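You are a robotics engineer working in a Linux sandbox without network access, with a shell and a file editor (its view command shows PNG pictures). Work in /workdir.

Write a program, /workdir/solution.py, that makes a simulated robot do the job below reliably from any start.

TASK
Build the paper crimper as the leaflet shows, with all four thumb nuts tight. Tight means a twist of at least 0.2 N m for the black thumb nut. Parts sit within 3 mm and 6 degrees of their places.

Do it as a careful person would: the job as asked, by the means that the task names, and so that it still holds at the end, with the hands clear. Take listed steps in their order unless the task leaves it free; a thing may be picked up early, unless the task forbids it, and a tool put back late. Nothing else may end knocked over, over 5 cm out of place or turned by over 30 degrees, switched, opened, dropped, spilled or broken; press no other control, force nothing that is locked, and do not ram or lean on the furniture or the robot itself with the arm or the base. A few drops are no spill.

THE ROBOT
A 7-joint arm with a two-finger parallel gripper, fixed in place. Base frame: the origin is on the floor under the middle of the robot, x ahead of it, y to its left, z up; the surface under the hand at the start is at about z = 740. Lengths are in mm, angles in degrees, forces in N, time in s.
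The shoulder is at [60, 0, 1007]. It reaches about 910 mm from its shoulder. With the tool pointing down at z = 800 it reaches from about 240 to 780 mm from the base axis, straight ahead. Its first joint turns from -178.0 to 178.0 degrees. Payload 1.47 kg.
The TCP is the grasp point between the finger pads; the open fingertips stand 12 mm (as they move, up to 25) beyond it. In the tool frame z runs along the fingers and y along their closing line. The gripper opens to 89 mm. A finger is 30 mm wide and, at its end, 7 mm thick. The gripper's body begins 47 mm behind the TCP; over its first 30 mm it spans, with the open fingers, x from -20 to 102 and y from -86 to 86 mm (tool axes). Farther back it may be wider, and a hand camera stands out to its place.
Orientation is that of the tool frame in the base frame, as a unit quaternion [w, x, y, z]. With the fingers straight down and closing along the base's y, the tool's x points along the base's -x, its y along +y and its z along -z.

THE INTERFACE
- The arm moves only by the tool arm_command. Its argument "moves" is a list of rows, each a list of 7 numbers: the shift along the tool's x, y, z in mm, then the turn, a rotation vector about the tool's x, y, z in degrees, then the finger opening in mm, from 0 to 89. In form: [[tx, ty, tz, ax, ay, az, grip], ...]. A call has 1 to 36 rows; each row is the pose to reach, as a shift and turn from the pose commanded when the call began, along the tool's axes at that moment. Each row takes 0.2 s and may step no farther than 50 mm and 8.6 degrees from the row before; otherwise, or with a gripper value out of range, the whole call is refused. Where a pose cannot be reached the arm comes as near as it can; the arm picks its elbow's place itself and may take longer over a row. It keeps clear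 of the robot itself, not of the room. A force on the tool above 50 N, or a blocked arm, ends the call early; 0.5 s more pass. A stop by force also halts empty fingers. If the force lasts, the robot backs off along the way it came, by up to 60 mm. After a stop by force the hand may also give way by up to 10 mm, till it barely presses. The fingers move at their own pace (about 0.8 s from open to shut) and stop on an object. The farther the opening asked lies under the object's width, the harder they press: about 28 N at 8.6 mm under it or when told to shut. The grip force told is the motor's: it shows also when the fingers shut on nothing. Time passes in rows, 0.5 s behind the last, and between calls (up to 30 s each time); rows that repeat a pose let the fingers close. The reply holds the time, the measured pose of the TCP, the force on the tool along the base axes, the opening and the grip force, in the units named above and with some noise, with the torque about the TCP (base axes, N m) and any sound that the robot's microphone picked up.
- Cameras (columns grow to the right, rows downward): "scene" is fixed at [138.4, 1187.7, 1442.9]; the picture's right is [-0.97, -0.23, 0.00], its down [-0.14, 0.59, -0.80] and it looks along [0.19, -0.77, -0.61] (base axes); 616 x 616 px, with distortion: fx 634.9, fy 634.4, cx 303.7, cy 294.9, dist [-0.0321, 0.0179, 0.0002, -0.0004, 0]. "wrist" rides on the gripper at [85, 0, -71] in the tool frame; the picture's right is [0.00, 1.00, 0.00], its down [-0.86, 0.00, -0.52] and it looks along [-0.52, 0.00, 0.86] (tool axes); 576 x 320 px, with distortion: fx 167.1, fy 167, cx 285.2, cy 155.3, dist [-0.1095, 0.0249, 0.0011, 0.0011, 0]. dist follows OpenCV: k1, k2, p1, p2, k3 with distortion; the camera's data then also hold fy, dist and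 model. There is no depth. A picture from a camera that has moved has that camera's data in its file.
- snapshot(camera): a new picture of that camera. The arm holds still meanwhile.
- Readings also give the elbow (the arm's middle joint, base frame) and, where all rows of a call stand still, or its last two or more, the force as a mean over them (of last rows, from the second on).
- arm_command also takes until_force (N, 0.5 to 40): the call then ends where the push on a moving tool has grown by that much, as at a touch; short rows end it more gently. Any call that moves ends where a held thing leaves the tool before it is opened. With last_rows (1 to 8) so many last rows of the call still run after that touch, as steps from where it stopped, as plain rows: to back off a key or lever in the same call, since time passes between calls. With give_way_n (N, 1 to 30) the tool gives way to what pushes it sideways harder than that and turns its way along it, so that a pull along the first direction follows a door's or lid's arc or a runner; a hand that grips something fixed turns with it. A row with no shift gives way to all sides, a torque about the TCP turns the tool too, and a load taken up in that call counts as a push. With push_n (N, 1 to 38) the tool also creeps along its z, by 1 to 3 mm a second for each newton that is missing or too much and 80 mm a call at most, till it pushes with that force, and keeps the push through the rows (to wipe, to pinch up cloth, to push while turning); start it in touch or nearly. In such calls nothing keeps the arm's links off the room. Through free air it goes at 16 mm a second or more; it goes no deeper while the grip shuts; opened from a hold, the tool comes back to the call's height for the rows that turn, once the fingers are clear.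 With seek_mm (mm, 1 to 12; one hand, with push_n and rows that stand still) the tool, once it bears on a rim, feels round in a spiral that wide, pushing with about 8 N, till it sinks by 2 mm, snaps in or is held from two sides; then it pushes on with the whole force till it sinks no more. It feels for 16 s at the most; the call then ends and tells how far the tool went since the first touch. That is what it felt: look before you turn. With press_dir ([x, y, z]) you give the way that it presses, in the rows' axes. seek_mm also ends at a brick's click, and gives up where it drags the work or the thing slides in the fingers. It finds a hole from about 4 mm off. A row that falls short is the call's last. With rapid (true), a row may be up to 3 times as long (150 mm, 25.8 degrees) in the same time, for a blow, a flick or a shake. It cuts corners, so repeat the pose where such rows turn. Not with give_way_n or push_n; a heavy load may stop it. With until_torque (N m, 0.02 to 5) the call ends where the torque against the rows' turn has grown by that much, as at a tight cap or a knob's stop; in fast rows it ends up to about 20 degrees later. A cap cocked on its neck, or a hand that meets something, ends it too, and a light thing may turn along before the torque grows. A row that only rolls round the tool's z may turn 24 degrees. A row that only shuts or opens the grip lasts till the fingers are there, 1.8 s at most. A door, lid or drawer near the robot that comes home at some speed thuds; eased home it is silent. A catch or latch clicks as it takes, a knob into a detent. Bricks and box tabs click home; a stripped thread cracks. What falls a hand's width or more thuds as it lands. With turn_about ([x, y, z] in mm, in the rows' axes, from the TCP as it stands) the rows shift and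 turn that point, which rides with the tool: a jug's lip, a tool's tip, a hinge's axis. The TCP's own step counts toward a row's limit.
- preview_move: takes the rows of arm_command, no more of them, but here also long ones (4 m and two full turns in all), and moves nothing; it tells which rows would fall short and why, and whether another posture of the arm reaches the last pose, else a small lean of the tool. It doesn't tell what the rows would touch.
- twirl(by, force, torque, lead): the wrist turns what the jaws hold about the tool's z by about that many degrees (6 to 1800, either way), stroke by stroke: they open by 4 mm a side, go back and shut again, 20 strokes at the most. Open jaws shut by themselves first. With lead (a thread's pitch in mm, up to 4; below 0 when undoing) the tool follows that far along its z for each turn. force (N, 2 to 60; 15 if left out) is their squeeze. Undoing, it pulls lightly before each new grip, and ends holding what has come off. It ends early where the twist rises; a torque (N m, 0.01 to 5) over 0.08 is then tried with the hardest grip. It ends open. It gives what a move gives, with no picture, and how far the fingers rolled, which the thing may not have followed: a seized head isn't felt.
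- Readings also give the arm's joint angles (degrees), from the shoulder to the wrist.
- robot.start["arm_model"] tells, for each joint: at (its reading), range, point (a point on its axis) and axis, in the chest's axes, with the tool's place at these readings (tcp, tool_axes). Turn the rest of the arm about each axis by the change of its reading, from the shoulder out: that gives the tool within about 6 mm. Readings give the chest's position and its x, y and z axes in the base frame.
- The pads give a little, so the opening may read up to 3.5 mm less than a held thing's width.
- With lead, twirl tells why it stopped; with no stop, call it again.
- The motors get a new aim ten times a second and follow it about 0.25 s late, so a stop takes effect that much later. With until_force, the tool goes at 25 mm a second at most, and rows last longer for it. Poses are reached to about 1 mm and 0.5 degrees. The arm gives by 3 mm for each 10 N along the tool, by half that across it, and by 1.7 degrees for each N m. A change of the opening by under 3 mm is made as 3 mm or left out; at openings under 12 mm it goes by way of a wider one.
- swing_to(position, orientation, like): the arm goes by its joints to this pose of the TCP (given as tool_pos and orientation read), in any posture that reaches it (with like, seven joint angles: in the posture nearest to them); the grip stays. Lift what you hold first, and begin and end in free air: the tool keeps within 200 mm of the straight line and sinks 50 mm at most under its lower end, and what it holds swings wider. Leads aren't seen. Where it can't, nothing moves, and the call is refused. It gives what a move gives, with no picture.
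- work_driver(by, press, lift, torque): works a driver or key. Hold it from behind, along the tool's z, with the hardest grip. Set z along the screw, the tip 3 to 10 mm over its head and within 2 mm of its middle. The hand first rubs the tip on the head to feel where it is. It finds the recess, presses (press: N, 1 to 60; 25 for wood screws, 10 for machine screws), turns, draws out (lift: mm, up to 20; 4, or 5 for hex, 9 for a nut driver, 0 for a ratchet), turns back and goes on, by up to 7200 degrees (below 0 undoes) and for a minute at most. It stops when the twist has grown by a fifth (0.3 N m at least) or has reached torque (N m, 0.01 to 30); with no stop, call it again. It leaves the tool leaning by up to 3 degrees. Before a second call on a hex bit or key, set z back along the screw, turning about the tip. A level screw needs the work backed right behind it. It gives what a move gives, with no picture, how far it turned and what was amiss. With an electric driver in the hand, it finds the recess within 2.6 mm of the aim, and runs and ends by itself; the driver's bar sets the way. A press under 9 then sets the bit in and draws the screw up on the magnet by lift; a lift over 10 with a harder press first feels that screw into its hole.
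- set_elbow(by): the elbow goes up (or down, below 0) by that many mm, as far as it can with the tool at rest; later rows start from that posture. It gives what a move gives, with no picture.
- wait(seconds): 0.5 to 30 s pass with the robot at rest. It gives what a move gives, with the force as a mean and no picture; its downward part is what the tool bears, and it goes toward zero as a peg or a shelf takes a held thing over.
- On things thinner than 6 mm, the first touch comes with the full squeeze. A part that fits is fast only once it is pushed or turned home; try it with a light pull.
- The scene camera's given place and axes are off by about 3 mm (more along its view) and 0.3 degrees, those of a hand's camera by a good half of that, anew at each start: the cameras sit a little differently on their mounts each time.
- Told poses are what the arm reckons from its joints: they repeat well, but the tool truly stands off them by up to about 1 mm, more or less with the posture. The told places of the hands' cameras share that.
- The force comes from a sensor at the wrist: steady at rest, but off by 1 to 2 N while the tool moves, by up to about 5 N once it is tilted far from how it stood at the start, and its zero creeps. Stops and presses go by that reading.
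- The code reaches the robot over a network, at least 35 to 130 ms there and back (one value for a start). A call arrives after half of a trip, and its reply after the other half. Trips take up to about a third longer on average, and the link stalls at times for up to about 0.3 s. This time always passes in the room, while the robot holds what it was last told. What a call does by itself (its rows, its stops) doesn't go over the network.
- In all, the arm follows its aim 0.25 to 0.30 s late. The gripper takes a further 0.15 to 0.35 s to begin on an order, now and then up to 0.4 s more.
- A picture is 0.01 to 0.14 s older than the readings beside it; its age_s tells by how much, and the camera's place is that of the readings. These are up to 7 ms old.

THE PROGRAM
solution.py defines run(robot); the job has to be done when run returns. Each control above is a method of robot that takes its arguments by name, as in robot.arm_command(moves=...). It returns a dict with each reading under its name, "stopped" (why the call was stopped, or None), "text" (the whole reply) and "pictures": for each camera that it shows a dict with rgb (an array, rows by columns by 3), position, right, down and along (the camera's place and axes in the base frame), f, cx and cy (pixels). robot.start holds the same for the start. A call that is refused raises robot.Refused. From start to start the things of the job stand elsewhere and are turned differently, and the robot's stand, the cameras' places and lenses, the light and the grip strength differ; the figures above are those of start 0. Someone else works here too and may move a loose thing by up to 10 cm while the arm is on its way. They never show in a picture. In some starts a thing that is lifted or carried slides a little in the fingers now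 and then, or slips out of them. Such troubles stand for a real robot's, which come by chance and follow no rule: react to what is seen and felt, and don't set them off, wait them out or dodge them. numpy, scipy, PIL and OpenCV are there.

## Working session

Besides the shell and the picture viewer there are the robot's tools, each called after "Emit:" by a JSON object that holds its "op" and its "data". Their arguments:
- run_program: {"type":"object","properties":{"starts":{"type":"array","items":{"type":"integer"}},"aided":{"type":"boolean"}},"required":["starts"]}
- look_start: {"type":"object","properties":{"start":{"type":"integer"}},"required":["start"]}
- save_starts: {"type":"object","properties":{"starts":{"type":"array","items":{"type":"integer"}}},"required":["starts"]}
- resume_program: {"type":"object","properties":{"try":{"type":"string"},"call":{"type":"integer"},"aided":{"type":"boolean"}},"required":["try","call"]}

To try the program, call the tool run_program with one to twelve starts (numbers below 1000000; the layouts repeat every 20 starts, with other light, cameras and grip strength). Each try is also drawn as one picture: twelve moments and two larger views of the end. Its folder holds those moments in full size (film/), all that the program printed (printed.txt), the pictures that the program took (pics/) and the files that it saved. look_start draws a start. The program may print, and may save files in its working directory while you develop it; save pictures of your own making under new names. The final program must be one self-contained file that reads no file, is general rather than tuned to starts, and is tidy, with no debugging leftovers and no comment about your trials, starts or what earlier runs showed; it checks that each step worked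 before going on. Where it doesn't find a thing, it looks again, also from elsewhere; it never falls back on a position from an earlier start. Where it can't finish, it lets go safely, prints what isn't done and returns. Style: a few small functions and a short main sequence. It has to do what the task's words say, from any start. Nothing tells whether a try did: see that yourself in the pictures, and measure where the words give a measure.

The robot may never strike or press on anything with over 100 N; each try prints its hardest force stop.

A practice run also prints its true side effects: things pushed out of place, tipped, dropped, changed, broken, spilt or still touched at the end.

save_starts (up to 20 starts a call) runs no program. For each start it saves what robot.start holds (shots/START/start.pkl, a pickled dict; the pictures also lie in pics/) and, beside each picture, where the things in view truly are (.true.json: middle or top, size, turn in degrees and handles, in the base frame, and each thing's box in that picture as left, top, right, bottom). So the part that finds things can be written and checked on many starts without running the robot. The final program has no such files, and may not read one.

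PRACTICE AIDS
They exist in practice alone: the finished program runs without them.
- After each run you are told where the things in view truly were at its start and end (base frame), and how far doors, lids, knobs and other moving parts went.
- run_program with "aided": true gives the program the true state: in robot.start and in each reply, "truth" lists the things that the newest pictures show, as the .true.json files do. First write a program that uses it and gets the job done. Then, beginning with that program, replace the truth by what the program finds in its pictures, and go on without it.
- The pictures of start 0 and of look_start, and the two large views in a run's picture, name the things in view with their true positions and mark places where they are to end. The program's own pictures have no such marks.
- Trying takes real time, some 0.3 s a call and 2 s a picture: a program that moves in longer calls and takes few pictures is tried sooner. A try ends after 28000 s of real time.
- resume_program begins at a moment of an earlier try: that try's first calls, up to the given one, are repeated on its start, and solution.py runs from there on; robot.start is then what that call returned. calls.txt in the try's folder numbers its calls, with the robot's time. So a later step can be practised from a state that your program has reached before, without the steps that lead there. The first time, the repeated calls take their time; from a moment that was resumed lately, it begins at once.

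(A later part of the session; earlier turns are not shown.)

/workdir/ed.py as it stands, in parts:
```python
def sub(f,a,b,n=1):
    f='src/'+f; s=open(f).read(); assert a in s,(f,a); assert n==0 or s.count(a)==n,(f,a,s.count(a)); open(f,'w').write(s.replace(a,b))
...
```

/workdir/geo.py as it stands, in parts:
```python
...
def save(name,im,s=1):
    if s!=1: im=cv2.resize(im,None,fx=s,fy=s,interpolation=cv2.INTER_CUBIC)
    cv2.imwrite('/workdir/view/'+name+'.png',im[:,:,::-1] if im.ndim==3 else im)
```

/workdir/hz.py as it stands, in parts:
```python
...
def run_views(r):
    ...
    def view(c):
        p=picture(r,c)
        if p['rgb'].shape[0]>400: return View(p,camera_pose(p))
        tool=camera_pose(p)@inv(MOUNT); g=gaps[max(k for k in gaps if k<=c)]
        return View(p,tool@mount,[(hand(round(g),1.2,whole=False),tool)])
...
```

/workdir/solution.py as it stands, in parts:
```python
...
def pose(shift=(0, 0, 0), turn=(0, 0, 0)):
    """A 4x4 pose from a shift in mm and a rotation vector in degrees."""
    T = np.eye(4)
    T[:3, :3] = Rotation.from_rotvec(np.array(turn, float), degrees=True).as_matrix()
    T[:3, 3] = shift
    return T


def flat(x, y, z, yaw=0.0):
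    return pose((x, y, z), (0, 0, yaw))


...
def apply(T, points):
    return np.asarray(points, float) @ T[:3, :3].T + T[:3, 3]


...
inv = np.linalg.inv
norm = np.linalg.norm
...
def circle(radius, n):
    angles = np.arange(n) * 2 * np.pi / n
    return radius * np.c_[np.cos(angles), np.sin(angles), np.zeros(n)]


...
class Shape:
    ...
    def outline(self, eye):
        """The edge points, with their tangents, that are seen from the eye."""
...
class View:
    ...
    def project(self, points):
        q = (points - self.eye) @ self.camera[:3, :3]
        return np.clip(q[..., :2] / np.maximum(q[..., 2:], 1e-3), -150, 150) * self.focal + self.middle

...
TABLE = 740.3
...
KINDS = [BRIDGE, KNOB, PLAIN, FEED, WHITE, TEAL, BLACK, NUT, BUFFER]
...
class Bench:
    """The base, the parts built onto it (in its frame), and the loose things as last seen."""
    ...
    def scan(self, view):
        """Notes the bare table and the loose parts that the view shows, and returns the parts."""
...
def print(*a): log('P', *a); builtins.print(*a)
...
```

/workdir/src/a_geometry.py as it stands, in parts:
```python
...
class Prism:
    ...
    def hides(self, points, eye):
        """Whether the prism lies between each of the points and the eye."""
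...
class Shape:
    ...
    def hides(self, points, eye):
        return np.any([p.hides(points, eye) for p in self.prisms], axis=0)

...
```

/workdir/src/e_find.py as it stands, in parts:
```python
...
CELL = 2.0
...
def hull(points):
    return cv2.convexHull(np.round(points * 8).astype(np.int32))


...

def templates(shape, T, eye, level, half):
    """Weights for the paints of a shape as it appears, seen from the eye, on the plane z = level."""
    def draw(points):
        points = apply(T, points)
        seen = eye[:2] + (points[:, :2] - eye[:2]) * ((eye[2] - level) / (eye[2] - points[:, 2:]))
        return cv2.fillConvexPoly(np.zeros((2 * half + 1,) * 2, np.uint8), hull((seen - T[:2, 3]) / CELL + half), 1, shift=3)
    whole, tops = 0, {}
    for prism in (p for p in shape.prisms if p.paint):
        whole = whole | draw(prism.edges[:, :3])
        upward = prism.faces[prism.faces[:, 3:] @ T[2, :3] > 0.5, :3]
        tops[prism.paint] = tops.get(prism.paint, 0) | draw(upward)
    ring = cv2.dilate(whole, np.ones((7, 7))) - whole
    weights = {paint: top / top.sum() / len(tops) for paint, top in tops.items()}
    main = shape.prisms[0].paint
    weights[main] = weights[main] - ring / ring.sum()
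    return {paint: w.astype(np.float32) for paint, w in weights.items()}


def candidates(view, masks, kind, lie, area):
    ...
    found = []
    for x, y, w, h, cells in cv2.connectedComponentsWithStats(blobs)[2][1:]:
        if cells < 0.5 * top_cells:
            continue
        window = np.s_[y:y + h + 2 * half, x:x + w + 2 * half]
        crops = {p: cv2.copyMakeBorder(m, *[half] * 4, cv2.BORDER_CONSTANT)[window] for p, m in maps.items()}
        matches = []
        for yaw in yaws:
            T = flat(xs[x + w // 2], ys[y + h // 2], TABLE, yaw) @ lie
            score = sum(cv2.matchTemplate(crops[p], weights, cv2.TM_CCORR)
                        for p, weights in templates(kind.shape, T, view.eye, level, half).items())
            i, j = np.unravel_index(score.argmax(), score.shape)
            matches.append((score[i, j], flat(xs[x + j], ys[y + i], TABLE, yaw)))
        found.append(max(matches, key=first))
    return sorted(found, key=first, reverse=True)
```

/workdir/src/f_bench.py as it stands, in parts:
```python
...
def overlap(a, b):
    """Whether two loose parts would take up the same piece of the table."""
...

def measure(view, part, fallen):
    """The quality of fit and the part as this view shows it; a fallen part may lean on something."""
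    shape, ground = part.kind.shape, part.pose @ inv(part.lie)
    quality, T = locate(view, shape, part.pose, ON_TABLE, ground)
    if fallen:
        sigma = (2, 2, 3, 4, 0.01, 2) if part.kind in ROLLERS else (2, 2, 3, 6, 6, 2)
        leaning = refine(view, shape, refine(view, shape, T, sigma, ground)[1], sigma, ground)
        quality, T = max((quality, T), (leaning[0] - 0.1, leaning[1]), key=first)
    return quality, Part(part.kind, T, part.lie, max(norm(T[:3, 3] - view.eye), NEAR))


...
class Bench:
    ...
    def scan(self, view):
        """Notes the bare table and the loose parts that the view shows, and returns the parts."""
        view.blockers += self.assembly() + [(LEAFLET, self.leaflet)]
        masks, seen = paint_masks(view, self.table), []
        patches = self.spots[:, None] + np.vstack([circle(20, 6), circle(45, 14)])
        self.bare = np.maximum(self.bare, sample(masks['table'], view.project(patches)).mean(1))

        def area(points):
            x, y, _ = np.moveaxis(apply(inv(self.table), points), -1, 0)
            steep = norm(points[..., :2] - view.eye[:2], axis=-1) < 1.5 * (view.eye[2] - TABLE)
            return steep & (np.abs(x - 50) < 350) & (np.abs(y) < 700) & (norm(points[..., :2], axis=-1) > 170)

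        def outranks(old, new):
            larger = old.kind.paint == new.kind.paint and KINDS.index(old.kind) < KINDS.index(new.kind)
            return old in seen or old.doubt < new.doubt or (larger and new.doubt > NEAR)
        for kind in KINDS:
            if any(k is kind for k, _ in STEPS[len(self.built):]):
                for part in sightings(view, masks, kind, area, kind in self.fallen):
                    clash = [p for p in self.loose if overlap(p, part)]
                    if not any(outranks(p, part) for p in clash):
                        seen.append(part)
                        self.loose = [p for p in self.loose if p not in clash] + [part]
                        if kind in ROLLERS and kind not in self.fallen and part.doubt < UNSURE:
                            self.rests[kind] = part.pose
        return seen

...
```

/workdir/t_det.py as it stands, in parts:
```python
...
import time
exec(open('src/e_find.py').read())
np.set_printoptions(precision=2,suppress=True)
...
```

```bash
cd /workdir; cat src/g_job.py
```

```text
# ---------------------------------------------------------------- picking up

OVER_RODS = TABLE + ROD_TOP + 15
HELD_FAST = (1.5, 0.4, 0.15, 0.2, 2, 0.3)
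HELD_LOOSELY = (7, 0.4, 5, 0.2, 10, 0.3)
BUILD, TURN, MOVE = range(3)
NUT_ROLL = -70


@dataclass
class Grip:
    """The tool's pose in a part's frame, what the grip is good for, and how the part lies if it is put down."""
    kind: Kind
    tool: np.ndarray
    width: float
    lean: float
    use: int
    lie: np.ndarray


def height_of(kind, lie):
    return apply(lie, kind.shape.edges[:, :3])[:, 2].max()


def roller_grips(kind):
    width = kind.widths[1]
    for tip, side, lean in itertools.product((kind.tip, kind.tip / 2), (90, 270), (0, 18, -18, 36, -36)):
        tool = flat(0, 0, 0, side) @ pose(turn=(lean, 0, 0)) @ pose((0, 0, fingertip(width) + tip)) @ DOWN
        yield Grip(kind, tool, width, abs(lean) + tip, BUILD, kind.lies[1])


def grips(kind, lie):
    """The grips on a part that lies so. The slanted last one turns a fallen part by a quarter as it is put down."""
    upright, middle = lie[2, 2] > 0.5, height_of(kind, lie) / 2
    tip = kind.tip if upright else max(3, middle - 6)
    low = max(3, tip - 10)
    for side in range(0, 360, 90 if kind.period else 15):
        width, closing = kind.widths[side // 90 % 2], (lie @ flat(0, 0, 0, side))[:3, 1]
        if width is None or abs(closing[2]) > 0.1:
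            continue
        across = flat(0, 0, 0, heading(closing) - 90)

        def tool(x, z, lean, corner):
            return inv(lie) @ across @ pose((x, 0, z), (0, -lean, 0)) @ pose((corner, 0, fingertip(width))) @ DOWN
        plain = upright and width == min(filter(None, kind.widths))
        yield Grip(kind, tool(0, tip, 0, 0), width, 0, BUILD if plain else MOVE, lie)
        for lean in (10, -10, 20, -20, 30, 40, 50):
            corner = min(lean / 2, 15)
            z = low + (15 - abs(corner)) * np.sin(np.radians(abs(lean)))
            yield Grip(kind, tool(0, z, lean, corner), width, abs(lean), MOVE, lie)
        turned = lying(kind.shape, across @ pose(turn=END) @ inv(across) @ lie)
        if turned[2, 2] > lie[2, 2] + 0.5 and height_of(kind, turned) < 60:
            yield Grip(kind, tool(2.4 - 0.7 * (middle - low), low, 55, 15), width, 55, TURN, turned)


def facing(T, grip):
    """Of the poses in which the held part looks the same as in T, the one that is easiest on the arm."""
    def effort(U):
        roll = wrist_roll(U @ grip.tool) - (NUT_ROLL if grip.kind is NUT else 0)
        return stretch(pose((0, 0, 100)) @ U @ grip.tool) > REACH, abs(roll)
    return min((T @ flat(0, 0, 0, yaw) for yaw in np.arange(0, 360, grip.kind.period or 15)), key=effort)


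def clearance(gap, tool, obstacles):
    return min((separation(hand(round(gap)), tool, *obstacle) for obstacle in obstacles), default=30)


def choose_grip(bench, part):
    """The most useful grip that the arm reaches with room for the fingers."""
    options = []
    for grip in roller_grips(part.kind) if part.kind in ROLLERS else grips(part.kind, part.lie):
        tool = part.pose @ grip.tool
        lowest = apply(tool, hand(round(grip.width + 12)).edges[:, :3])[:, 2].min()
        if lowest > TABLE + 0.5 and reachable(tool) and reachable(pose((0, 0, 35)) @ tool):
            if part.kind in ROLLERS and not reachable(pose((0, 0, 100)) @ facing(bench.base @ bench.seat, grip) @ grip.tool):
                grip.use = MOVE
            options.append(grip)
    options.sort(key=lambda g: (g.use, g.lean + g.width / 5, abs(wrist_roll(part.pose @ g.tool))))
    near = bench.obstacles(part.pose, but=part)
    for needed, grip in itertools.product((3, 0), options):
        if clearance(grip.width + 12, part.pose @ grip.tool, near) > needed:
            return grip
    return None


def approach(arm, bench, part):
    """Brings the open fingers over the part; returns the part as seen from there and its grip, or None."""
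    tool = None
    for _ in range(4):
        grip = choose_grip(bench, part)
        bench.forget(part)
        if grip is None:
            return None
        if tool is not None and arm.grip == grip.width + 12 and norm(twist(inv(tool) @ part.pose @ grip.tool)[3:]) < 20:
            return part, grip
        arm.grip, tool = grip.width + 12, part.pose @ grip.tool
        hover = within_reach(tool, tool[2, 3] + 45 + part.kind.shape.radius)
        arm.travel(hover, OVER_RODS + 30 if norm((hover - arm.pose)[:2, 3]) > 10 else 0)
        view = arm.look()
        again = [p for p in bench.scan(view) if p.kind is part.kind and norm((p.pose - part.pose)[:2, 3]) < 35]
        quality, part = (1, again[0]) if again else measure(view, part, part.kind in bench.fallen)
        if quality < 0.55:
            return None
    return None


def pick(arm, bench, part):
    """Takes the part and lifts it; returns its grip as measured, or None."""
    found = approach(arm, bench, part)
    if not found:
        return None
    part, grip = found
    arm.move(pose((0, 0, 30)) @ part.pose @ grip.tool, 12)
    quality, part = measure(arm.look(), part, part.kind in bench.fallen)
    tool = part.pose @ grip.tool
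    if quality > 0.5 and arm.move(pose((0, 0, 24)) @ tool, 4) and arm.move(tool, 4, until_force=6):
        arm.set_grip(grip.width - 10)
        if abs(arm.gap - grip.width) < 3:
            offset = twist(inv(tool) @ arm.pose)
            grip.tool = grip.tool @ pose(offset[:3] * [1, 0, 1], offset[3:] * [0, 1, 0])
            has_slid(arm.look(), arm, grip, HELD_LOOSELY if part.kind in bench.fallen and part.kind in ROLLERS else HELD_FAST)
            arm.shift((0, 0, 35), 8)
            return grip
        arm.set_grip(grip.width + 12)
    look_round(arm, bench)
    return None


def look_round(arm, bench):
    """Lifts the empty hand and looks at what lies under it."""
    arm.shift((0, 0, 30), 10)
    arm.move(within_reach(arm.aim, TABLE + 200), 20)
    arm.set_grip(89)
    bench.scan(arm.look())


def holding(arm, grip):
    return arm.gap > grip.width - 5 and arm.reply['grip_force'] > 8


def has_slid(view, arm, grip, sigma=HELD_FAST):
    """Measures anew how the part sits in the fingers; returns whether that has changed."""
    shape, before, pads = grip.kind.shape, arm.pose @ inv(grip.tool), arm.pose @ pose((0, 0, 20))
    quality, T = refine(view, shape, before, sigma, pads)
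    other, U = locate(view, shape, before, HELD_LOOSELY, pads)

    def pixels(A):
        return norm(view.project(apply(A, shape.edges[:, :3])) - view.project(apply(before, shape.edges[:, :3])), axis=1).mean()
    if other > quality + 0.1 and pixels(U) > 2:
        T = U
    grip.tool = inv(T) @ arm.pose
    view.blockers.append((shape, T))
    return pixels(T) > 2


# ---------------------------------------------------------------- putting down

BESIDE = [*circle(0.8, 4)[[0, 2, 1, 3]], *circle(1.4, 8)[[0, 4, 1, 5, 3, 7, 2, 6]], *circle(0.6, 3), *circle(2.2, 8)]


def carry(arm, grip, target):
    """Carries the held part over the rods till the tool is at the target; returns whether it got there with it."""
    hanging = arm.pose[2, 3] - apply(arm.pose @ inv(grip.tool), grip.kind.shape.edges[:, :3])[:, 2].min()
    return holding(arm, grip) and arm.travel(target, OVER_RODS + 15 + hanging) and holding(arm, grip)


def release(arm, grip, rise):
    arm.set_grip(grip.width + 9)
    arm.shift((0, 0, rise), 12)


def free_spot(bench, grip, tool):
    """The held part as it can be put down: in its rest, or where there is room to take it with a better grip."""
    if grip.kind in bench.rests and grip.kind not in bench.fallen and grip.use == BUILD:
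        return Part(grip.kind, facing(bench.rests[grip.kind], grip), grip.kind.lies[0])
    room = np.min([shape.distance(apply(inv(T), bench.spots + (0, 0, 5))) for shape, T in bench.obstacles()], axis=0)
    merit = np.minimum(room, 90) + 200 * bench.bare - 0.05 * norm(bench.spots - tool[:3, 3], axis=1)
    for wanted, spot in itertools.product((TURN, MOVE), bench.spots[np.argsort(-merit)[:30]]):
        near = bench.obstacles(pose(spot))
        parts = [Part(grip.kind, flat(*spot, yaw) @ grip.lie, grip.lie) for yaw in range(0, 360, 30)]
        for part in sorted(parts, key=lambda p: abs(wrist_roll(p.pose @ grip.tool) - wrist_roll(tool))):
            there = part.pose @ grip.tool
            if (reachable(there) and reachable(pose((0, 0, 60)) @ there) and clearance(grip.width + 9, there, near) > 8 and
                    all(separation(grip.kind.shape, part.pose, *obstacle) > 20 for obstacle in near)):
                later = choose_grip(bench, part)
                if later and later.use <= wanted:
                    return part
    raise Trouble(f'there is no room to set down the {grip.kind.name}')


def set_aside(arm, bench, grip):
    """Puts the held part down to take it anew; returns whether it was held till then."""
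    part = free_spot(bench, grip, arm.pose)
    if not carry(arm, grip, pose((0, 0, 28)) @ part.pose @ grip.tool):
        if holding(arm, grip):
            raise Trouble(f'the way with the {grip.kind.name} is blocked')
        return False
    has_slid(arm.look(), arm, grip)
    arm.move(pose((0, 0, 15)) @ part.pose @ grip.tool, 4)
    arm.move(pose((0, 0, -6)) @ part.pose @ grip.tool, 1.5, until_force=4)
    release(arm, grip, 50)
    bench.loose.append(part)
    if part.lie[2, 3] != grip.kind.lies[0][2, 3] and grip.kind in ROLLERS:
        bench.fallen.add(grip.kind)
    return True


def base_has_moved(view, bench):
    """Looks whether the base still stands in its place, and notes the new one if not."""
    def fit(T, *sigmas):
        for sigma in sigmas:
            quality, T = locate(view, BASE.shape, T, sigma)
        return quality, T
    view.blockers += bench.assembly()[1:]
    quality, T = fit(bench.base, (2, 2, 0.01, 0.01, 0.01, 0.5))
    if quality < 0.45:
        quality, T = fit(bench.base, (45, 45, 0.01, 0.01, 0.01, 12), ON_TABLE)
    moved = quality > 0.4 and norm(apply(T, circle(70, 8)) - apply(bench.base, circle(70, 8)), axis=1).max() > 1.8
    if moved:
        bench.base = T
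    return moved


def lower(arm, grip, levels, goal):
    """Lowers the tool through the levels till it is under the goal; where the part catches, it tries beside that spot."""
    caught_at, start = np.inf, arm.aim
    while norm((arm.aim - start)[:2, 3]) < 4.5:
        arm.follow([pose((0, 0, z - arm.aim[2, 3])) @ arm.aim for z in levels if z < arm.aim[2, 3]], until_force=4)
        if arm.pose[2, 3] < goal or not holding(arm, grip):
            return holding(arm, grip)
        if arm.pose[2, 3] < caught_at - 2.5:
            caught_at, above, offsets = arm.pose[2, 3], pose((0, 0, 2.5)) @ arm.aim, list(BESIDE)
        if not offsets:
            break
        arm.follow([above, above @ pose(offsets.pop(0))])
    return False


def insert(arm, bench, grip):
    """Lowers the held part over its rods, pins or bearings; returns whether it is then seen in its seat."""
    kind, top = grip.kind, ROD_TOP - bench.seat[2, 3]
    entry, clear = {FEED: (9, 100), KNOB: (7, top + 22), PLAIN: (7, top + 22)}.get(kind, (top, top + 12))
    seat = inv(bench.base) @ facing(bench.base @ bench.seat, grip)

    def tool(height):
        return pose((0, 0, height)) @ bench.base @ seat @ grip.tool @ pose(arm.bias)
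    for _ in range(3):
        if not carry(arm, grip, tool(clear)):
            return False
        view = arm.look()
        if has_slid(view, arm, grip):
            return False
        if not base_has_moved(view, bench):
            break
    arm.move(tool(clear - 6), 3)
    home = tool(0)[2, 3]
    stop = max(0, TABLE + ROD_TOP - 44 - home) if kind in (BLACK, WHITE) else 0
    heights = np.r_[clear:entry + 6:-4, entry + 4:max(entry - 17, 4):-1.5, entry - 17:stop + 4:-4, stop + 4:(stop or -2.5) - 0.1:-1]
    if lower(arm, grip, home + heights, home + (7 if kind is NUT else stop + 2)):
        arm.bias = np.clip(arm.bias + 0.4 * (inv(tool(0)) @ arm.aim)[:3, 3] * [1, 1, 0], -1.5, 1.5)
        if kind is NUT:
            screw(arm, home)
    elif holding(arm, grip):
        arm.shift((0, 0, home + clear - arm.aim[2, 3]), 4, until_force=20)
        return False
    release(arm, grip, max(TABLE + ROD_TOP + 35 - arm.pose[2, 3], 25))
    return is_seated(arm, bench, Part(kind, seat))


def is_seated(arm, bench, part):
    """Whether the part is seen in its seat, from here or from farther back; if so, it is noted as built."""
    for _ in range(2):
        view = arm.look()
        view.blockers += bench.assembly()
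        seat = bench.base @ part.pose
        quality, T = locate(view, part.kind.shape, seat, (0.55, 0.55, 3, 0.3, 0.3, 0.4))
        if quality > 0.4 and abs((T - seat)[2, 3]) < 5:
            bench.built.append(part)
            return True
        arm.move(arm.aim @ pose((-35, 0, -15)), 12)
        base_has_moved(arm.look(), bench)
    return False


# ---------------------------------------------------------------- the nuts

PITCH = 1.0
NUT_TORQUE = 0.35
TEST_TORQUE = 0.27


def screw(arm, home):
    """Turns the nut between the fingers down till it is tight; home is the tool's level then."""
    start = arm.aim
    for _ in range(8):
        arm.take(arm.robot.twirl(by=900, force=15, torque=NUT_TORQUE, lead=PITCH))
        arm.grip = 36
        if arm.reply['stopped']:
            return
        start = pose((0, 0, max(home - start[2, 3], -PITCH * arm.reply['fingers rolled'] / 360))) @ start
        arm.move(start)
    raise Trouble('a thumb nut did not get tight')


def holds_twist(arm):
    """Whether the nut between the fingers stands a firm twist."""
    arm.set_grip(14)
    arm.follow([arm.aim @ flat(0, 0, 0, angle) for angle in np.arange(0.5, 15, 0.5)], until_torque=TEST_TORQUE)
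    stopped = arm.reply['stopped']
    arm.set_grip(36)
    return stopped


def check_nuts(arm, bench):
    """Tries each nut once more, since the buffers give as its neighbours are done up."""
    grip = next(grips(NUT, np.eye(4)))
    for nut in (p for p in bench.built if p.kind is NUT):
        tool = facing(bench.base @ nut.pose, grip) @ grip.tool
        arm.travel(pose((0, 0, 25)) @ tool, 0)
        arm.move(tool, 4, until_force=6)
        if not holds_twist(arm):
            screw(arm, tool[2, 3])
        release(arm, grip, 30)


# ---------------------------------------------------------------- the job

def build(arm, bench, kind):
    """Fetches a part of this kind and builds it in."""
    for attempt in range(14):
        if attempt == 3:
            bench.fallen.add(kind)
        part = bench.likeliest(kind, arm.pose[:3, 3])
        if part is None:
            survey(arm, bench, attempt + 1)
            continue
        grip = pick(arm, bench, part)
        if grip is None:
            bench.misses.append(part.pose[:2, 3])
        elif grip.use == BUILD and insert(arm, bench, grip):
            return
        elif not (holding(arm, grip) and set_aside(arm, bench, grip)):
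            bench.fallen.add(kind)
            look_round(arm, bench)
    raise Trouble(f'a {kind.name} could not be built in')


def withdraw(arm):
    """Sets down whatever is still held and lifts the hand clear."""
    if arm.reply['grip_force'] > 8:
        arm.shift((0, 0, TABLE + 15 - arm.aim[2, 3]), 4, until_force=4)
        arm.set_grip(min(arm.gap + 9, 89))
    arm.shift((0, 0, max(TABLE + 240 - arm.aim[2, 3], 0)), 15)


def run(robot):
    arm = Arm(robot)
    to_do = [kind.name for kind, _ in STEPS] + ['last check of the nuts']
    try:
        base, views = calibrate(arm, find_base(arm))
        bench = Bench(base, find_leaflet(base, views))
        survey(arm, bench)
        for kind, _ in STEPS:
            build(arm, bench, kind)
            to_do.pop(0)
        check_nuts(arm, bench)
        print('The crimper is built and its nuts are tight.')
    except (Trouble, robot.Refused) as trouble:
        print(f'Stopped: {trouble}. Not done: {", ".join(to_do)}.')
    withdraw(arm)
```

```bash
cd /workdir; cat src/z_debug.py src/x_tumble.py src/x_fast.py hz.py t7.py mk.sh mkt.sh ed.py sm.py; ls runs
```

```text
# ---------------------------------------------------------------- DEBUG LAYER (not in the final program)
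import pickle, time, builtins
np.set_printoptions(precision=2, suppress=True, linewidth=200)
_LOG = open('log.txt', 'w'); _S = {'n': 0, 'clock': 0, 'depth': 0}; _FITS = []
def log(*a):
    builtins.print(f"[{_S['n']} {_S['clock']:.0f}s]", *a, file=_LOG, flush=True)
def print(*a): log('P', *a); builtins.print(*a)
class _Robot:
    def __init__(s, r): s.r = r; s.start = r.start; s.Refused = r.Refused
    def __getattr__(s, name):
        def call(**kw):
            t0 = time.time(); out = getattr(s.r, name)(**kw); _S['t_' + name] = _S.get('t_' + name, 0) + time.time() - t0; _S['n'] += 1; _S['clock'] = out.get('clock', _S['clock'])
            if out.get('truth'): _S['truth'] = out['truth']['things'] if isinstance(out['truth'], dict) else out['truth']
            if 'tool_pos' in out:
                extra = [l for l in out['text'].split('\n') if l.split(':')[0] not in ('clock','tool_pos','orientation','force','moment','finger_gap','grip_force','joint angles','elbow','chest position','chest axes','mean force',"joints allow a turn about the tool's z of")]
                log('  .', name[:5], len(kw.get('moves', [])), out['tool_pos'], 'F', out['force'], 'g', out['finger_gap'], out['grip_force'], 'j', [round(j) for j in out['joint angles']], ' '.join(extra).replace("the commanded pose now lies on the row's line, as far along as the tool got",'')[:400])
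                _S['last'] = out
            elif name == 'snapshot' and kw['camera'] == 'wrist' and 'last' in _S:
                o = _S['last']; w, x, y, z = o['orientation']
                _S.setdefault('mounts', []).append(twist(inv(pose(o['tool_pos'], Rotation.from_quat([x, y, z, w]).as_rotvec(degrees=True)) @ MOUNT) @ camera_pose(out['pictures']['wrist'])))
            return out
        return call
def _lie(p): return '' if p.lie is None else (f'@{p.lie[2,3]:.0f}' * int(p.lie[2,3] != 25) if p.kind in ROLLERS else 'OVER' if p.lie[2,2] < -.5 else 'SIDE' if abs(p.lie[2,1]) > .5 else 'END' if abs(p.lie[2,0]) > .5 else '')
def _fmt(v):
    if isinstance(v, np.ndarray) and v.ndim == 1: return ''
    if isinstance(v, np.ndarray) and v.shape == (4, 4): return f"({v[0,3]:.1f},{v[1,3]:.1f},{v[2,3]:.1f} y{heading(v[:3,0]):.1f} t{np.degrees(np.arccos(min(1,abs(v[2,2])))):.1f})"
    if isinstance(v, Kind): return v.name
    if isinstance(v, Part): return v.kind.name + _fmt(v.pose) + _lie(v)
    if isinstance(v, Grip): return f"{v.kind.name}{_fmt(v.tool)} w{v.width} l{v.lean} {'BUILD TURN MOVE'.split()[v.use]}"
    if isinstance(v, (list, tuple)): return '[' + ' '.join(map(_fmt, v)) + ']'
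    if isinstance(v, (float, np.floating)): return f'{v:.2f}'
    if isinstance(v, (Arm, Bench, View, Shape)): return ''
    return str(v)
def _wrap(f):
    def g(*a, **k):
        log('>', f.__name__, *[_fmt(x) for x in a]); out = f(*a, **k); log('<', f.__name__, _fmt(out), a[0].bias[:2].round(1) if f.__name__ == 'insert' else ''); return out
    return g
for _n in 'find_base calibrate find_leaflet build pick set_aside insert screw survey lower has_slid is_seated base_has_moved look_round holds_twist free_spot'.split():
    if _n in globals(): globals()[_n] = _wrap(globals()[_n])
_scan = Bench.scan
def _scan2(self, view, *a, **k):
    t = time.time(); out = _scan(self, view, *a, **k); log('  scan', ' '.join(f"{p.kind.name.split()[0][:3]}{p.kind.name[-3:]}({p.pose[0,3]:.0f},{p.pose[1,3]:.0f}){_lie(p)}{'?'*int(p.doubt>1000)}" for p in out), f'{time.time()-t:.1f}s'); return out
Bench.scan = _scan2
def _wrapfit(fn):
    def g(view, shape, T, sigma, frame=None):
        _S['depth'] += 1; q, U = fn(view, shape, T, sigma, frame); _S['depth'] -= 1
        if _S['depth']: return q, U
        F = T if frame is None else frame
        name = next((x.name for x in KINDS + [BASE] if x.shape is shape), '?')
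        log('  fit', name, fn.__name__[:3], _fmt(U), twist(inv(F) @ U @ inv(T) @ F).round(1), f'q={q:.2f}')
        _FITS.append(dict(n=_S['n'], name=name, camera=view.camera, T0=T, T=U, frame=frame, q=q, sigma=sigma, tool=view.blockers[0][1] if view.blockers else None, gap=_S['last']['finger_gap'])); return q, U
    return g
refine = _wrapfit(refine); locate = _wrapfit(locate)
_run = run
def run(robot):
    t = time.time()
    try: _run(_Robot(robot))
    except Exception as e:
        import traceback; log(traceback.format_exc()); builtins.print('EXC', repr(e))
    finally:
        log('mount', np.mean(_S.get('mounts', [0]), axis=0), np.std(_S.get('mounts', [0]), axis=0), {k: round(v) for k, v in _S.items() if k[:2] == 't_'}, 'real', round(time.time() - t)); pickle.dump(_FITS, open('fits.pkl', 'wb'))

SIGN = 1
def run2(robot):
    global SIGN
    arm = Arm(robot)
    base, views = calibrate(arm, find_base(arm)); bench = Bench(base, find_leaflet(base, views)); survey(arm, bench)
    for kind in TEST:
        log('> build', kind.name); bench.fallen.add(kind); at = base[:3, 3]
        for SIGN in (-1, 1):
            for attempt in range(6):
                part = bench.likeliest(kind, at)
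                if part is None: survey(arm, bench, attempt); continue
                at = part.pose[:3, 3]
                if SIGN < 0 and part.lie[2, 2] < (-.5 if OVER in kind.tumbles else .5): break
                if SIGN > 0 and part.lie[2, 2] > .5: break
                grip = pick(arm, bench, part)
                if grip is None: continue
                if holding(arm, grip) and set_aside(arm, bench, grip): at = bench.loose[-1].pose[:3, 3]
                look_round(arm, bench); part = bench.likeliest(kind, at)
                tr = [t for t in _S.get('truth') or [] if t['name'] == kind.name and norm(np.array(t['centre']) - at) < 90]
                log('P', 'saw', part and _lie(part), 'true', [(t['tilt'], t['centre'][2]) for t in tr])
_run = run2
TEST = [BLACK, TEAL, NUT, BUFFER, WHITE, FEED]

def screw(arm, home): pass
def check_nuts(arm, bench): pass
"""offline harness: views of a run with calibrated cameras"""
from pic import *
import re, time
np.set_printoptions(precision=2, suppress=True, linewidth=200)
def run_views(r):
    d=rundir(r); calls=[l.split() for l in open(d+'/calls.txt') if l[0].isdigit()]
    snaps=[int(c[0]) for c in calls if c[-1]=='snapshot']
    F=fits(r); f=F[0]; mount=inv(f['tool'])@f['camera']
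    gaps={}; base=None
    for l in open(d+'/log.txt'):
        m=re.match(r'\[(\d+) .* g ([\d.]+) ',l)
        if m: gaps[int(m[1])]=float(m[2])
        m=re.search(r'< calibrate \(([-\d.]+),([-\d.]+),([-\d.]+) y([-\d.]+)',l)
        if m: base=flat(*map(float,m.groups()))
    def view(c):
        p=picture(r,c)
        if p['rgb'].shape[0]>400: return View(p,camera_pose(p))
        tool=camera_pose(p)@inv(MOUNT); g=gaps[max(k for k in gaps if k<=c)]
        return View(p,tool@mount,[(hand(round(g),1.2,whole=False),tool)])
    return snaps, view, base
def show(views, items=(), S=1, crop=None, n=None, name='view/p.png'):
    tiles=[]
    for v,its in zip(views,items or [[]]*len(views)):
        im=cv2.resize(v.rgb.clip(0,255).astype(np.uint8),None,fx=S,fy=S,interpolation=cv2.INTER_CUBIC)
        for sh,T in its:
            pts,_=sh.outline(apply(inv(T),v.eye))
            for u in v.project(apply(T,pts)): cv2.circle(im,tuple(np.round((u+.5)*S-.5).astype(int).clip(-999,9999).tolist()),0,(255,0,0),-1)
        c=crop or ([28,30,628,330] if v.rgb.shape[0]<500 else [48,48,648,648])
        tiles.append(im[int(c[1]*S):int(c[3]*S),int(c[0]*S):int(c[2]*S)].copy())
    n=n or max(1,min(len(tiles),1250//tiles[0].shape[1]))
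    while len(tiles)%n: tiles.append(0*tiles[0])
    Image.fromarray(np.vstack([np.hstack(tiles[i:i+n]) for i in range(0,len(tiles),n)])).save(name)
from hz import *
r=sys.argv[1]; snaps,view,base=run_views(r); F=fits(r); tiles=[]; S=3
for a in sys.argv[2:]:
    c,name,x,y=a.split(','); c=int(c); c=max(s for s in snaps if s<=c); v=view(c); K=next(k for k in KINDS if name in k.name)
    fs=[f for f in F if f['n']==c and f['name']==K.name and norm(f['T'][:2,3]-(int(x),int(y)))<60]
    lie=lambda T:'UP' if T[2,2]>.7 else 'OVER' if T[2,2]<-.7 else 'END' if abs(T[2,0])>.7 else 'SIDE'
    print(c,K.name,' '.join(f"{lie(f['T'])}{'' if f['sigma'] is ON_TABLE or f['sigma']==ON_TABLE else '~'}:{f['q']:.2f}" for f in fs))
    u=v.project(np.array([int(x),int(y),755.])).astype(int); im=cv2.resize(v.rgb.clip(0,255).astype(np.uint8),None,fx=S,fy=S,interpolation=cv2.INTER_CUBIC)
    if fs:
        T=max(fs,key=lambda f:f['q']-.1*(f['sigma']!=ON_TABLE))['T']
        for w in v.project(apply(T,K.shape.outline(apply(inv(T),v.eye))[0])): cv2.circle(im,tuple(np.round((w+.5)*S-.5).astype(int).tolist()),0,(255,0,0),-1)
    im=np.pad(im,((150,150),(150,150),(0,0)))[u[1]*S:u[1]*S+300,u[0]*S:u[0]*S+300].copy(); cv2.putText(im,str(c),(3,14),0,.5,(255,0,255),1); tiles.append(im)
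while len(tiles)%4: tiles.append(0*tiles[0])
Image.fromarray(np.vstack([np.hstack(tiles[i:i+4]) for i in range(0,len(tiles),4)])).save('view/p.png')
cd /workdir; cat src/[a-g]_*.py > solution.py; [ "$1" = final ] || cat src/z_debug.py >> solution.py; [ -n "$2" ] && cat $2 >> solution.py; python3 -c "import ast;ast.parse(open('solution.py').read())"
cd /workdir; bash mk.sh dbg src/x_tumble.py
sed -i 's/if turned\[2, 2\] > lie\[2, 2\] + 0.5 and/if SIGN * (turned[2, 2] - lie[2, 2]) > 0.5 and/; s/plain = upright and width/plain = SIGN > 0 and upright and width/' solution.py; grep -c SIGN solution.py
def sub(f,a,b,n=1):
    f='src/'+f; s=open(f).read(); assert a in s,(f,a); assert n==0 or s.count(a)==n,(f,a,s.count(a)); open(f,'w').write(s.replace(a,b))
def between(f,a,b,new):
    f='src/'+f; s=open(f).read(); i=s.index(a); j=s.index(b,i+1) if b else len(s); open(f,'w').write(s[:i]+new+s[j:])
"""sm.py RUN... : one-line-per-step summary"""
import sys, glob, re
for pat in sys.argv[1:]:
  for d in sorted(glob.glob(f'/workdir/runs/{pat}*')):
    out=[]; last=''; bias=''; fit=[]; low=None
    for l in open(d+'/log.txt'):
        m=re.match(r'\[(\d+) (\d+)s\] +(.*)',l)
        if not m:
            if 'Error' in l or 'Trouble:' in l: out.append('\n'+l.strip()[-150:])
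            continue
        n,t,s=m.groups(); s=re.sub(r' +',' ',s).strip(); last=f'{n} calls {t}s'
        if s.startswith('fit '): fit=(fit+[re.sub(r'.*\) ','',s).replace('-0. ','0 ').replace(' 0. ',' 0 ')])[-2:]
        elif s.startswith('> build'): out.append(f"| {n}:{s.split()[2][:3]}{s.split()[-1][0]}")
        elif s.startswith('< pick None'): out.append(f'MISS@{n}')
        elif s.startswith('< pick'):
            x=re.search(r' l(-?[\d.]+) (\w+)',s)
            if float(x[1])>0 or x[2]!='BUILD': out.append(f'{x[2]}{float(x[1]):.0f}@{n}')
        elif s.startswith('> pick') and re.search('SIDE|END|OVER|@',s): out.append(re.search(r'SIDE|END|OVER|@\d+',s)[0])
        elif s.startswith('> set_aside'): out.append('aside')
        elif s.startswith('> survey'): out.append('SURVEY')
        elif s.startswith('> look_round'): out.append('look')
        elif s.startswith('> lower'): low=int(n)
        elif s.startswith('< lower'):
            k=(int(n)-low-1)//2
            if k or 'True' not in s: out.append(f'c{k}'+('' if 'True' in s else f'FAIL@{n}'))
        elif s.startswith('< insert'): bias=s[s.index('['):]
        elif s.startswith('< has_slid True'): out.append(f'SLID@{n}'+str(fit))
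        elif s.startswith('< has_slid') and max(float(f.split('q=')[1]) for f in fit)<0.5: out.append(f'lowq@{n}')
        elif s.startswith('< base_has_moved True'): out.append(f'BASE@{n}'+fit[-1])
        elif s.startswith('< is_seated') and ('False' in s or float(fit[-1].split('q=')[1])<0.55): out.append(f'SEAT@{n}'+s[11:]+fit[-1])
        elif s.startswith('< holds_twist'): out.append('holds' if 'None' not in s else 'LOOSE')
        elif s.startswith('P '): out.append(f'<{n} {s[2:90]}>')
        elif s.startswith('. twirl'): out.append('tw'+re.search(r'rolled: (-?\d+)',s)[1])
        elif s.startswith('. '):
            x=s[s.index(' j [')+1:].split(']',1)[1].strip()
            if 'left the tool' in x: out.append(f'LEFT@{n}'+'thud'*('thud' in x))
            elif x and 'changed by as much' not in x and 'torque' not in x: out.append(f'!{n}:{x[:100]}!')
        elif s.startswith('mount'): last+=' real '+s.split()[-1]
    print(d.split('/')[-1], last, bias, ' '.join(out)); print()
002_start1
003_start17
004_start17
005_start17
006_start17
007_start17
008_start17
009_start17
010_start17
011_start17
012_start17
013_start1
013_start17
013_start4
014_start1
014_start4
015_start17
016_start0
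016_start16
016_start4
017_start22
017_start27
017_start28
017_start33
017_start34
017_start39
018_start39
019_start9
020_start9
```

```bash
cd /workdir; cat > /tmp/e1.py <<'EOF'
from ed import *
sub('e_find.py','''def templates(shape, T, eye, level, half):
    """Weights for the paints of a shape as it appears, seen from the eye, on the plane z = level."""
    def draw(points):
        points = apply(T, points)
''','''def templates(shape, ground, lie, eye, level, half):
    """Weights for the paints of a shape that lies so on this ground, as the eye sees it on the plane z = level."""
    def draw(points):
        points = apply(ground @ lie, points)
''')
sub('e_find.py','hull((seen - T[:2, 3]) / CELL + half)','hull((seen - ground[:2, 3]) / CELL + half)')
sub('e_find.py','prism.faces[:, 3:] @ T[2, :3] > 0.5','prism.faces[:, 3:] @ lie[2, :3] > 0.5')
sub('e_find.py','''            T = flat(xs[x + w // 2], ys[y + h // 2], TABLE, yaw) @ lie
''','''            ground = flat(xs[x + w // 2], ys[y + h // 2], TABLE, yaw)
''')
sub('e_find.py','templates(kind.shape, T, view.eye, level, half)','templates(kind.shape, ground, lie, view.eye, level, half)')
EOF
python3 /tmp/e1.py; bash mk.sh final; cat pic.py | head -30
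cat > t8.py <<'EOF'
"""t8.py RUN call,kindword,x,y ... : rerun sightings (fallen) offline with the current solution.py"""
from hz import *
import solution as S_
r=sys.argv[1]; snaps,view,base=run_views(r); tiles=[]; S=3
def lie(T): return 'UP' if T[2,2]>.7 else 'OVER' if T[2,2]<-.7 else 'END' if abs(T[2,0])>.7 else 'SIDE'
_m=S_.measure; Q={}
def m(view,part,fallen):
    q,p=_m(view,part,fallen); Q[id(p)]=q; ALL.append((q,p)); return q,p
S_.measure=m
for a in sys.argv[2:]:
    c,name,x,y=a.split(','); c=int(c); c=max(s for s in snaps if s<=c); v=view(c); K=next(k for k in KINDS if name in k.name); ALL=[]
    b=Bench(base,base@flat(200,0,0)); b.fallen={K}; t=time.time(); seen=[p for p in b.scan(v) if p.kind is K]
    print(c,K.name,f'{time.time()-t:.1f}s','SEEN',' '.join(f"{lie(p.pose)}({p.pose[0,3]:.0f},{p.pose[1,3]:.0f}):{Q.get(id(p),-1):.2f}" for p in seen),'| ALL',' '.join(f"{lie(p.pose)}:{q:.2f}" for q,p in ALL if p.kind is K and norm(p.pose[:2,3]-(int(x),int(y)))<60))
    u=v.project(np.array([int(x),int(y),755.])).astype(int); im=cv2.resize(v.rgb.clip(0,255).astype(np.uint8),None,fx=S,fy=S,interpolation=cv2.INTER_CUBIC)
    for p in seen:
        T=p.pose
        for w in v.project(apply(T,K.shape.outline(apply(inv(T),v.eye))[0])): cv2.circle(im,tuple(np.round((w+.5)*S-.5).astype(int).tolist()),0,(255,0,0),-1)
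    im=np.pad(im,((150,150),(150,150),(0,0)))[u[1]*S:u[1]*S+300,u[0]*S:u[0]*S+300].copy(); cv2.putText(im,str(c),(3,14),0,.5,(255,0,255),1); tiles.append(im)
while len(tiles)%4: tiles.append(0*tiles[0])
Image.fromarray(np.vstack([np.hstack(tiles[i:i+4]) for i in range(0,len(tiles),4)])).save('view/p.png')
EOF
python3 t8.py 020 286,nut,480,324 315,nut,481,324 373,white,420,-45 377,white,420,-45 398,white,430,-125 401,white,430,-125 414,white,430,-125 424,white,430,-125 462,feed,606,-350 466,feed,606,-350 469,feed,606,-350
```

```text
"""pic.py RUN call [call...] : tiles the wrist pictures taken at these calls, with fits drawn"""
import sys, glob, json, pickle, numpy as np, cv2
from PIL import Image
src=''.join(open(f).read() for f in sorted(glob.glob('/workdir/src/[a-g]_*.py'))); exec(src)
def rundir(r): return sorted(glob.glob(f'/workdir/runs/{r}*'),key=len)[0]
def picture(r, call):
    d=rundir(r); calls=[l.split() for l in open(d+'/calls.txt') if l[0].isdigit()]
    k=sum(1 for c in calls if c[-1]=='snapshot' and int(c[0])<=call)
    f=sorted((g for g in glob.glob(d+'/pics/*.png') if '/000_' not in g), key=lambda g:int(g.split('/')[-1].split('_')[0]))[k-1]; j=json.load(open(f[:-4]+'.json'))
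    j['rgb']=np.array(Image.open(f).convert('RGB')); return j
def fits(r): return pickle.load(open(rundir(r)+'/fits.pkl','rb'))
def shape_of(name): return next(k.shape for k in KINDS+[BASE] if k.name==name)
if __name__=='__main__':
    r=sys.argv[1]; args=sys.argv[2:]; S=2 if len(args)<=2 else 1; crop=[28,30,628,330]; draw=True
    if args[0]=='raw': draw=False; args=args[1:]
    if ',' in args[0]: crop=[int(v) for v in args[0].split(',')]; args=args[1:]; S=crop[4]
    tiles=[]
    for c in map(int,args):
        p=picture(r,c); im=cv2.resize(View(p,np.eye(4)).rgb.clip(0,255).astype(np.uint8),None,fx=S,fy=S,interpolation=cv2.INTER_CUBIC)
        for f in fits(r) if draw else []:
            if f['n']==c and f['name']!='?':
                v=View(p,f['camera']); sh=shape_of(f['name']); pts,_=sh.outline(apply(inv(f['T']),v.eye))
                for u in v.project(apply(f['T'],pts)): cv2.circle(im,tuple(np.round((u+.5)*S-.5).astype(int).clip(-999,9999).tolist()),0,(255,0,0),-1)
        if crop: im=im[crop[1]*S:crop[3]*S,crop[0]*S:crop[2]*S].copy()
        cv2.putText(im,str(c),(3,14),0,.5,(255,0,255),1); tiles.append(im)
    n=max(1,min(len(tiles),1250//tiles[0].shape[1]))
    while len(tiles)%n: tiles.append(0*tiles[0])
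    Image.fromarray(np.vstack([np.hstack(tiles[i:i+n]) for i in range(0,len(tiles),n)])).save('/workdir/view/p.png')Traceback (most recent call last):
  File "/workdir/t8.py", line 12, in <module>
    b=Bench(base,base@flat(200,0,0)); b.fallen={K}; t=time.time(); seen=[p for p in b.scan(v) if p.kind is K]
                 ~~~~^~~~~~~~~~~~~~
ValueError: matmul: Input operand 0 does not have enough dimensions (has 0, gufunc core with signature (n?,k),(k,m?)->(n?,m?) requires 1)
```

```bash
cd /workdir; grep -n "calibrate\|leaflet" runs/020_start9/log.txt | head; sed -i "s/< calibrate \\\\((/< calibrate \\\\[?\\\\((/" hz.py; grep calibrate hz.py
sed -i 's/^import solution as S_$//; s/_m=S_.measure/import pic as S_; _m=S_.measure/' t8.py
python3 t8.py 020 286,nut,480,324 315,nut,481,324 373,white,420,-45 377,white,420,-45 398,white,430,-125 401,white,430,-125 414,white,430,-125 424,white,430,-125 462,feed,606,-350 466,feed,606,-350 469,feed,606,-350
```

```text
3:[2 0s] > calibrate  (528.6,144.3,740.3 y0.0 t0.0)
14:[16 26s] < calibrate [(529.6,149.7,740.3 y0.1 t0.0) [   ]] 
15:[16 26s] > find_leaflet (529.6,149.7,740.3 y0.1 t0.0) [   ]
16:[16 26s] < find_leaflet (715.6,180.0,740.3 y0.1 t0.0) 
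"""offline harness: views of a run with calibrated cameras"""
        m=re.search(r'< calibrate \[?\(([-\d.]+),([-\d.]+),([-\d.]+) y([-\d.]+)',l)
286 black thumb nut 2.4s SEEN UP(515,399):1.00 OVER(478,324):0.92 | ALL UP:0.59 SIDE:0.56 SIDE:0.57 OVER:0.92
315 black thumb nut 2.8s SEEN UP(516,399):1.00 SIDE(489,322):1.00 | ALL UP:0.61 SIDE:0.92 SIDE:1.00 OVER:0.49
373 white side block 4.4s SEEN SIDE(407,-38):1.00 | ALL UP:0.33 SIDE:1.00 SIDE:1.00 END:0.78 END:0.78
377 white side block 1.8s SEEN SIDE(407,-38):0.96 | ALL UP:0.25 SIDE:0.96 SIDE:0.96 END:0.34 END:0.39
398 white side block 5.3s SEEN SIDE(446,-116):0.87 | ALL UP:0.43 SIDE:0.87 SIDE:0.87 END:0.40 END:0.39
401 white side block 3.0s SEEN SIDE(419,-132):0.86 SIDE(361,100):0.99 | ALL UP:0.32 SIDE:0.86 SIDE:0.86
414 white side block 2.8s SEEN SIDE(419,-132):0.98 SIDE(350,105):1.00 | ALL UP:0.31 SIDE:0.98 SIDE:0.98 END:0.70 END:0.70
424 white side block 3.1s SEEN  | ALL 
462 feed block 2.3s SEEN SIDE(595,-369):0.89 | ALL UP:0.46 SIDE:0.89 SIDE:0.75 END:0.27 END:0.38 OVER:0.62
466 feed block 2.3s SEEN SIDE(617,-330):0.68 | ALL UP:0.52 SIDE:0.68 SIDE:0.68 END:0.50 END:0.66 OVER:0.46
469 feed block 3.7s SEEN SIDE(594,-369):0.74 | ALL UP:0.46 SIDE:0.74 SIDE:0.66 END:0.50 END:0.42 OVER:0.46
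```

View /workdir/view/p.png

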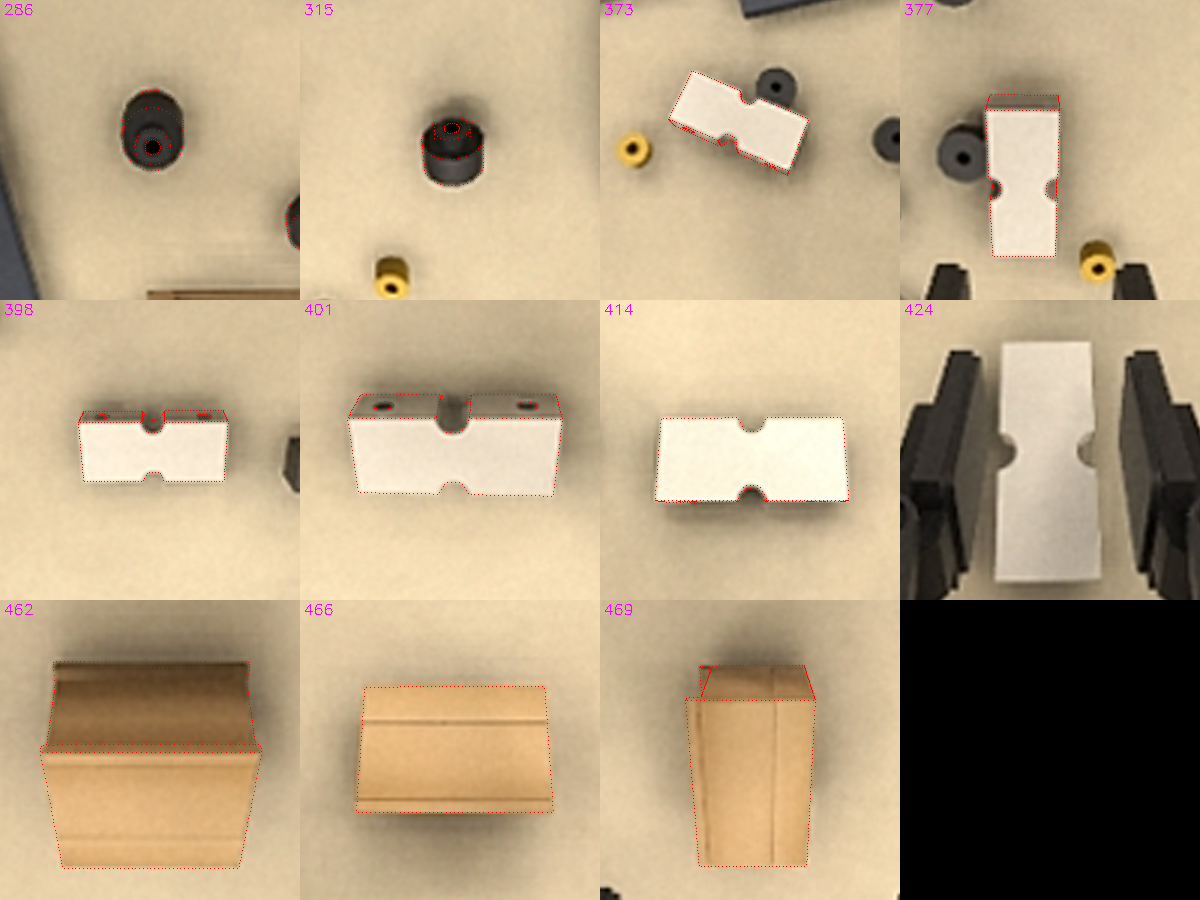

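```bash
cd /workdir; cat > /tmp/e2.py <<'EOF'
from ed import *
sub('f_bench.py','''def measure(view, part, fallen):''','''def in_line(eye, a, b):
    """Whether the line of sight over the top of part b goes through part a."""
    points = apply(b.pose, b.kind.shape.faces[:, :3])
    beyond = 2 * points[points[:, 2] > points[:, 2].max() - 1].mean(0, keepdims=True) - eye
    return a.kind.shape.hides(apply(inv(a.pose), beyond), apply(inv(a.pose), eye))[0]


def measure(view, part, fallen):''')
sub('f_bench.py','''clash = [p for p in self.loose if overlap(p, part)]''','''clash = [p for p in self.loose if overlap(p, part) or (p in seen and in_line(view.eye, p, part))]''')
EOF
python3 /tmp/e2.py; python3 t8.py 020 286,nut,480,324 373,white,420,-45 414,white,430,-125 | cut -c1-150; python3 t8.py 017_start39 211,teal,400,0 215,teal,400,0 | cut -c1-150;  bash mk.sh dbg src/x_fast.py
```

```text
286 black thumb nut 2.0s SEEN UP(515,399):1.00 OVER(478,324):0.92 | ALL UP:0.59 SIDE:0.56 SIDE:0.57 OVER:0.92
373 white side block 4.4s SEEN SIDE(407,-38):1.00 | ALL UP:0.33 SIDE:1.00 SIDE:1.00 END:0.78 END:0.78
414 white side block 2.6s SEEN SIDE(419,-132):0.98 SIDE(350,105):1.00 | ALL UP:0.31 SIDE:0.98 SIDE:0.98 END:0.70 END:0.70
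211 teal side block 2.7s SEEN SIDE(509,148):0.98 | ALL 
215 teal side block 1.7s SEEN SIDE(536,148):0.99 | ALL 
```

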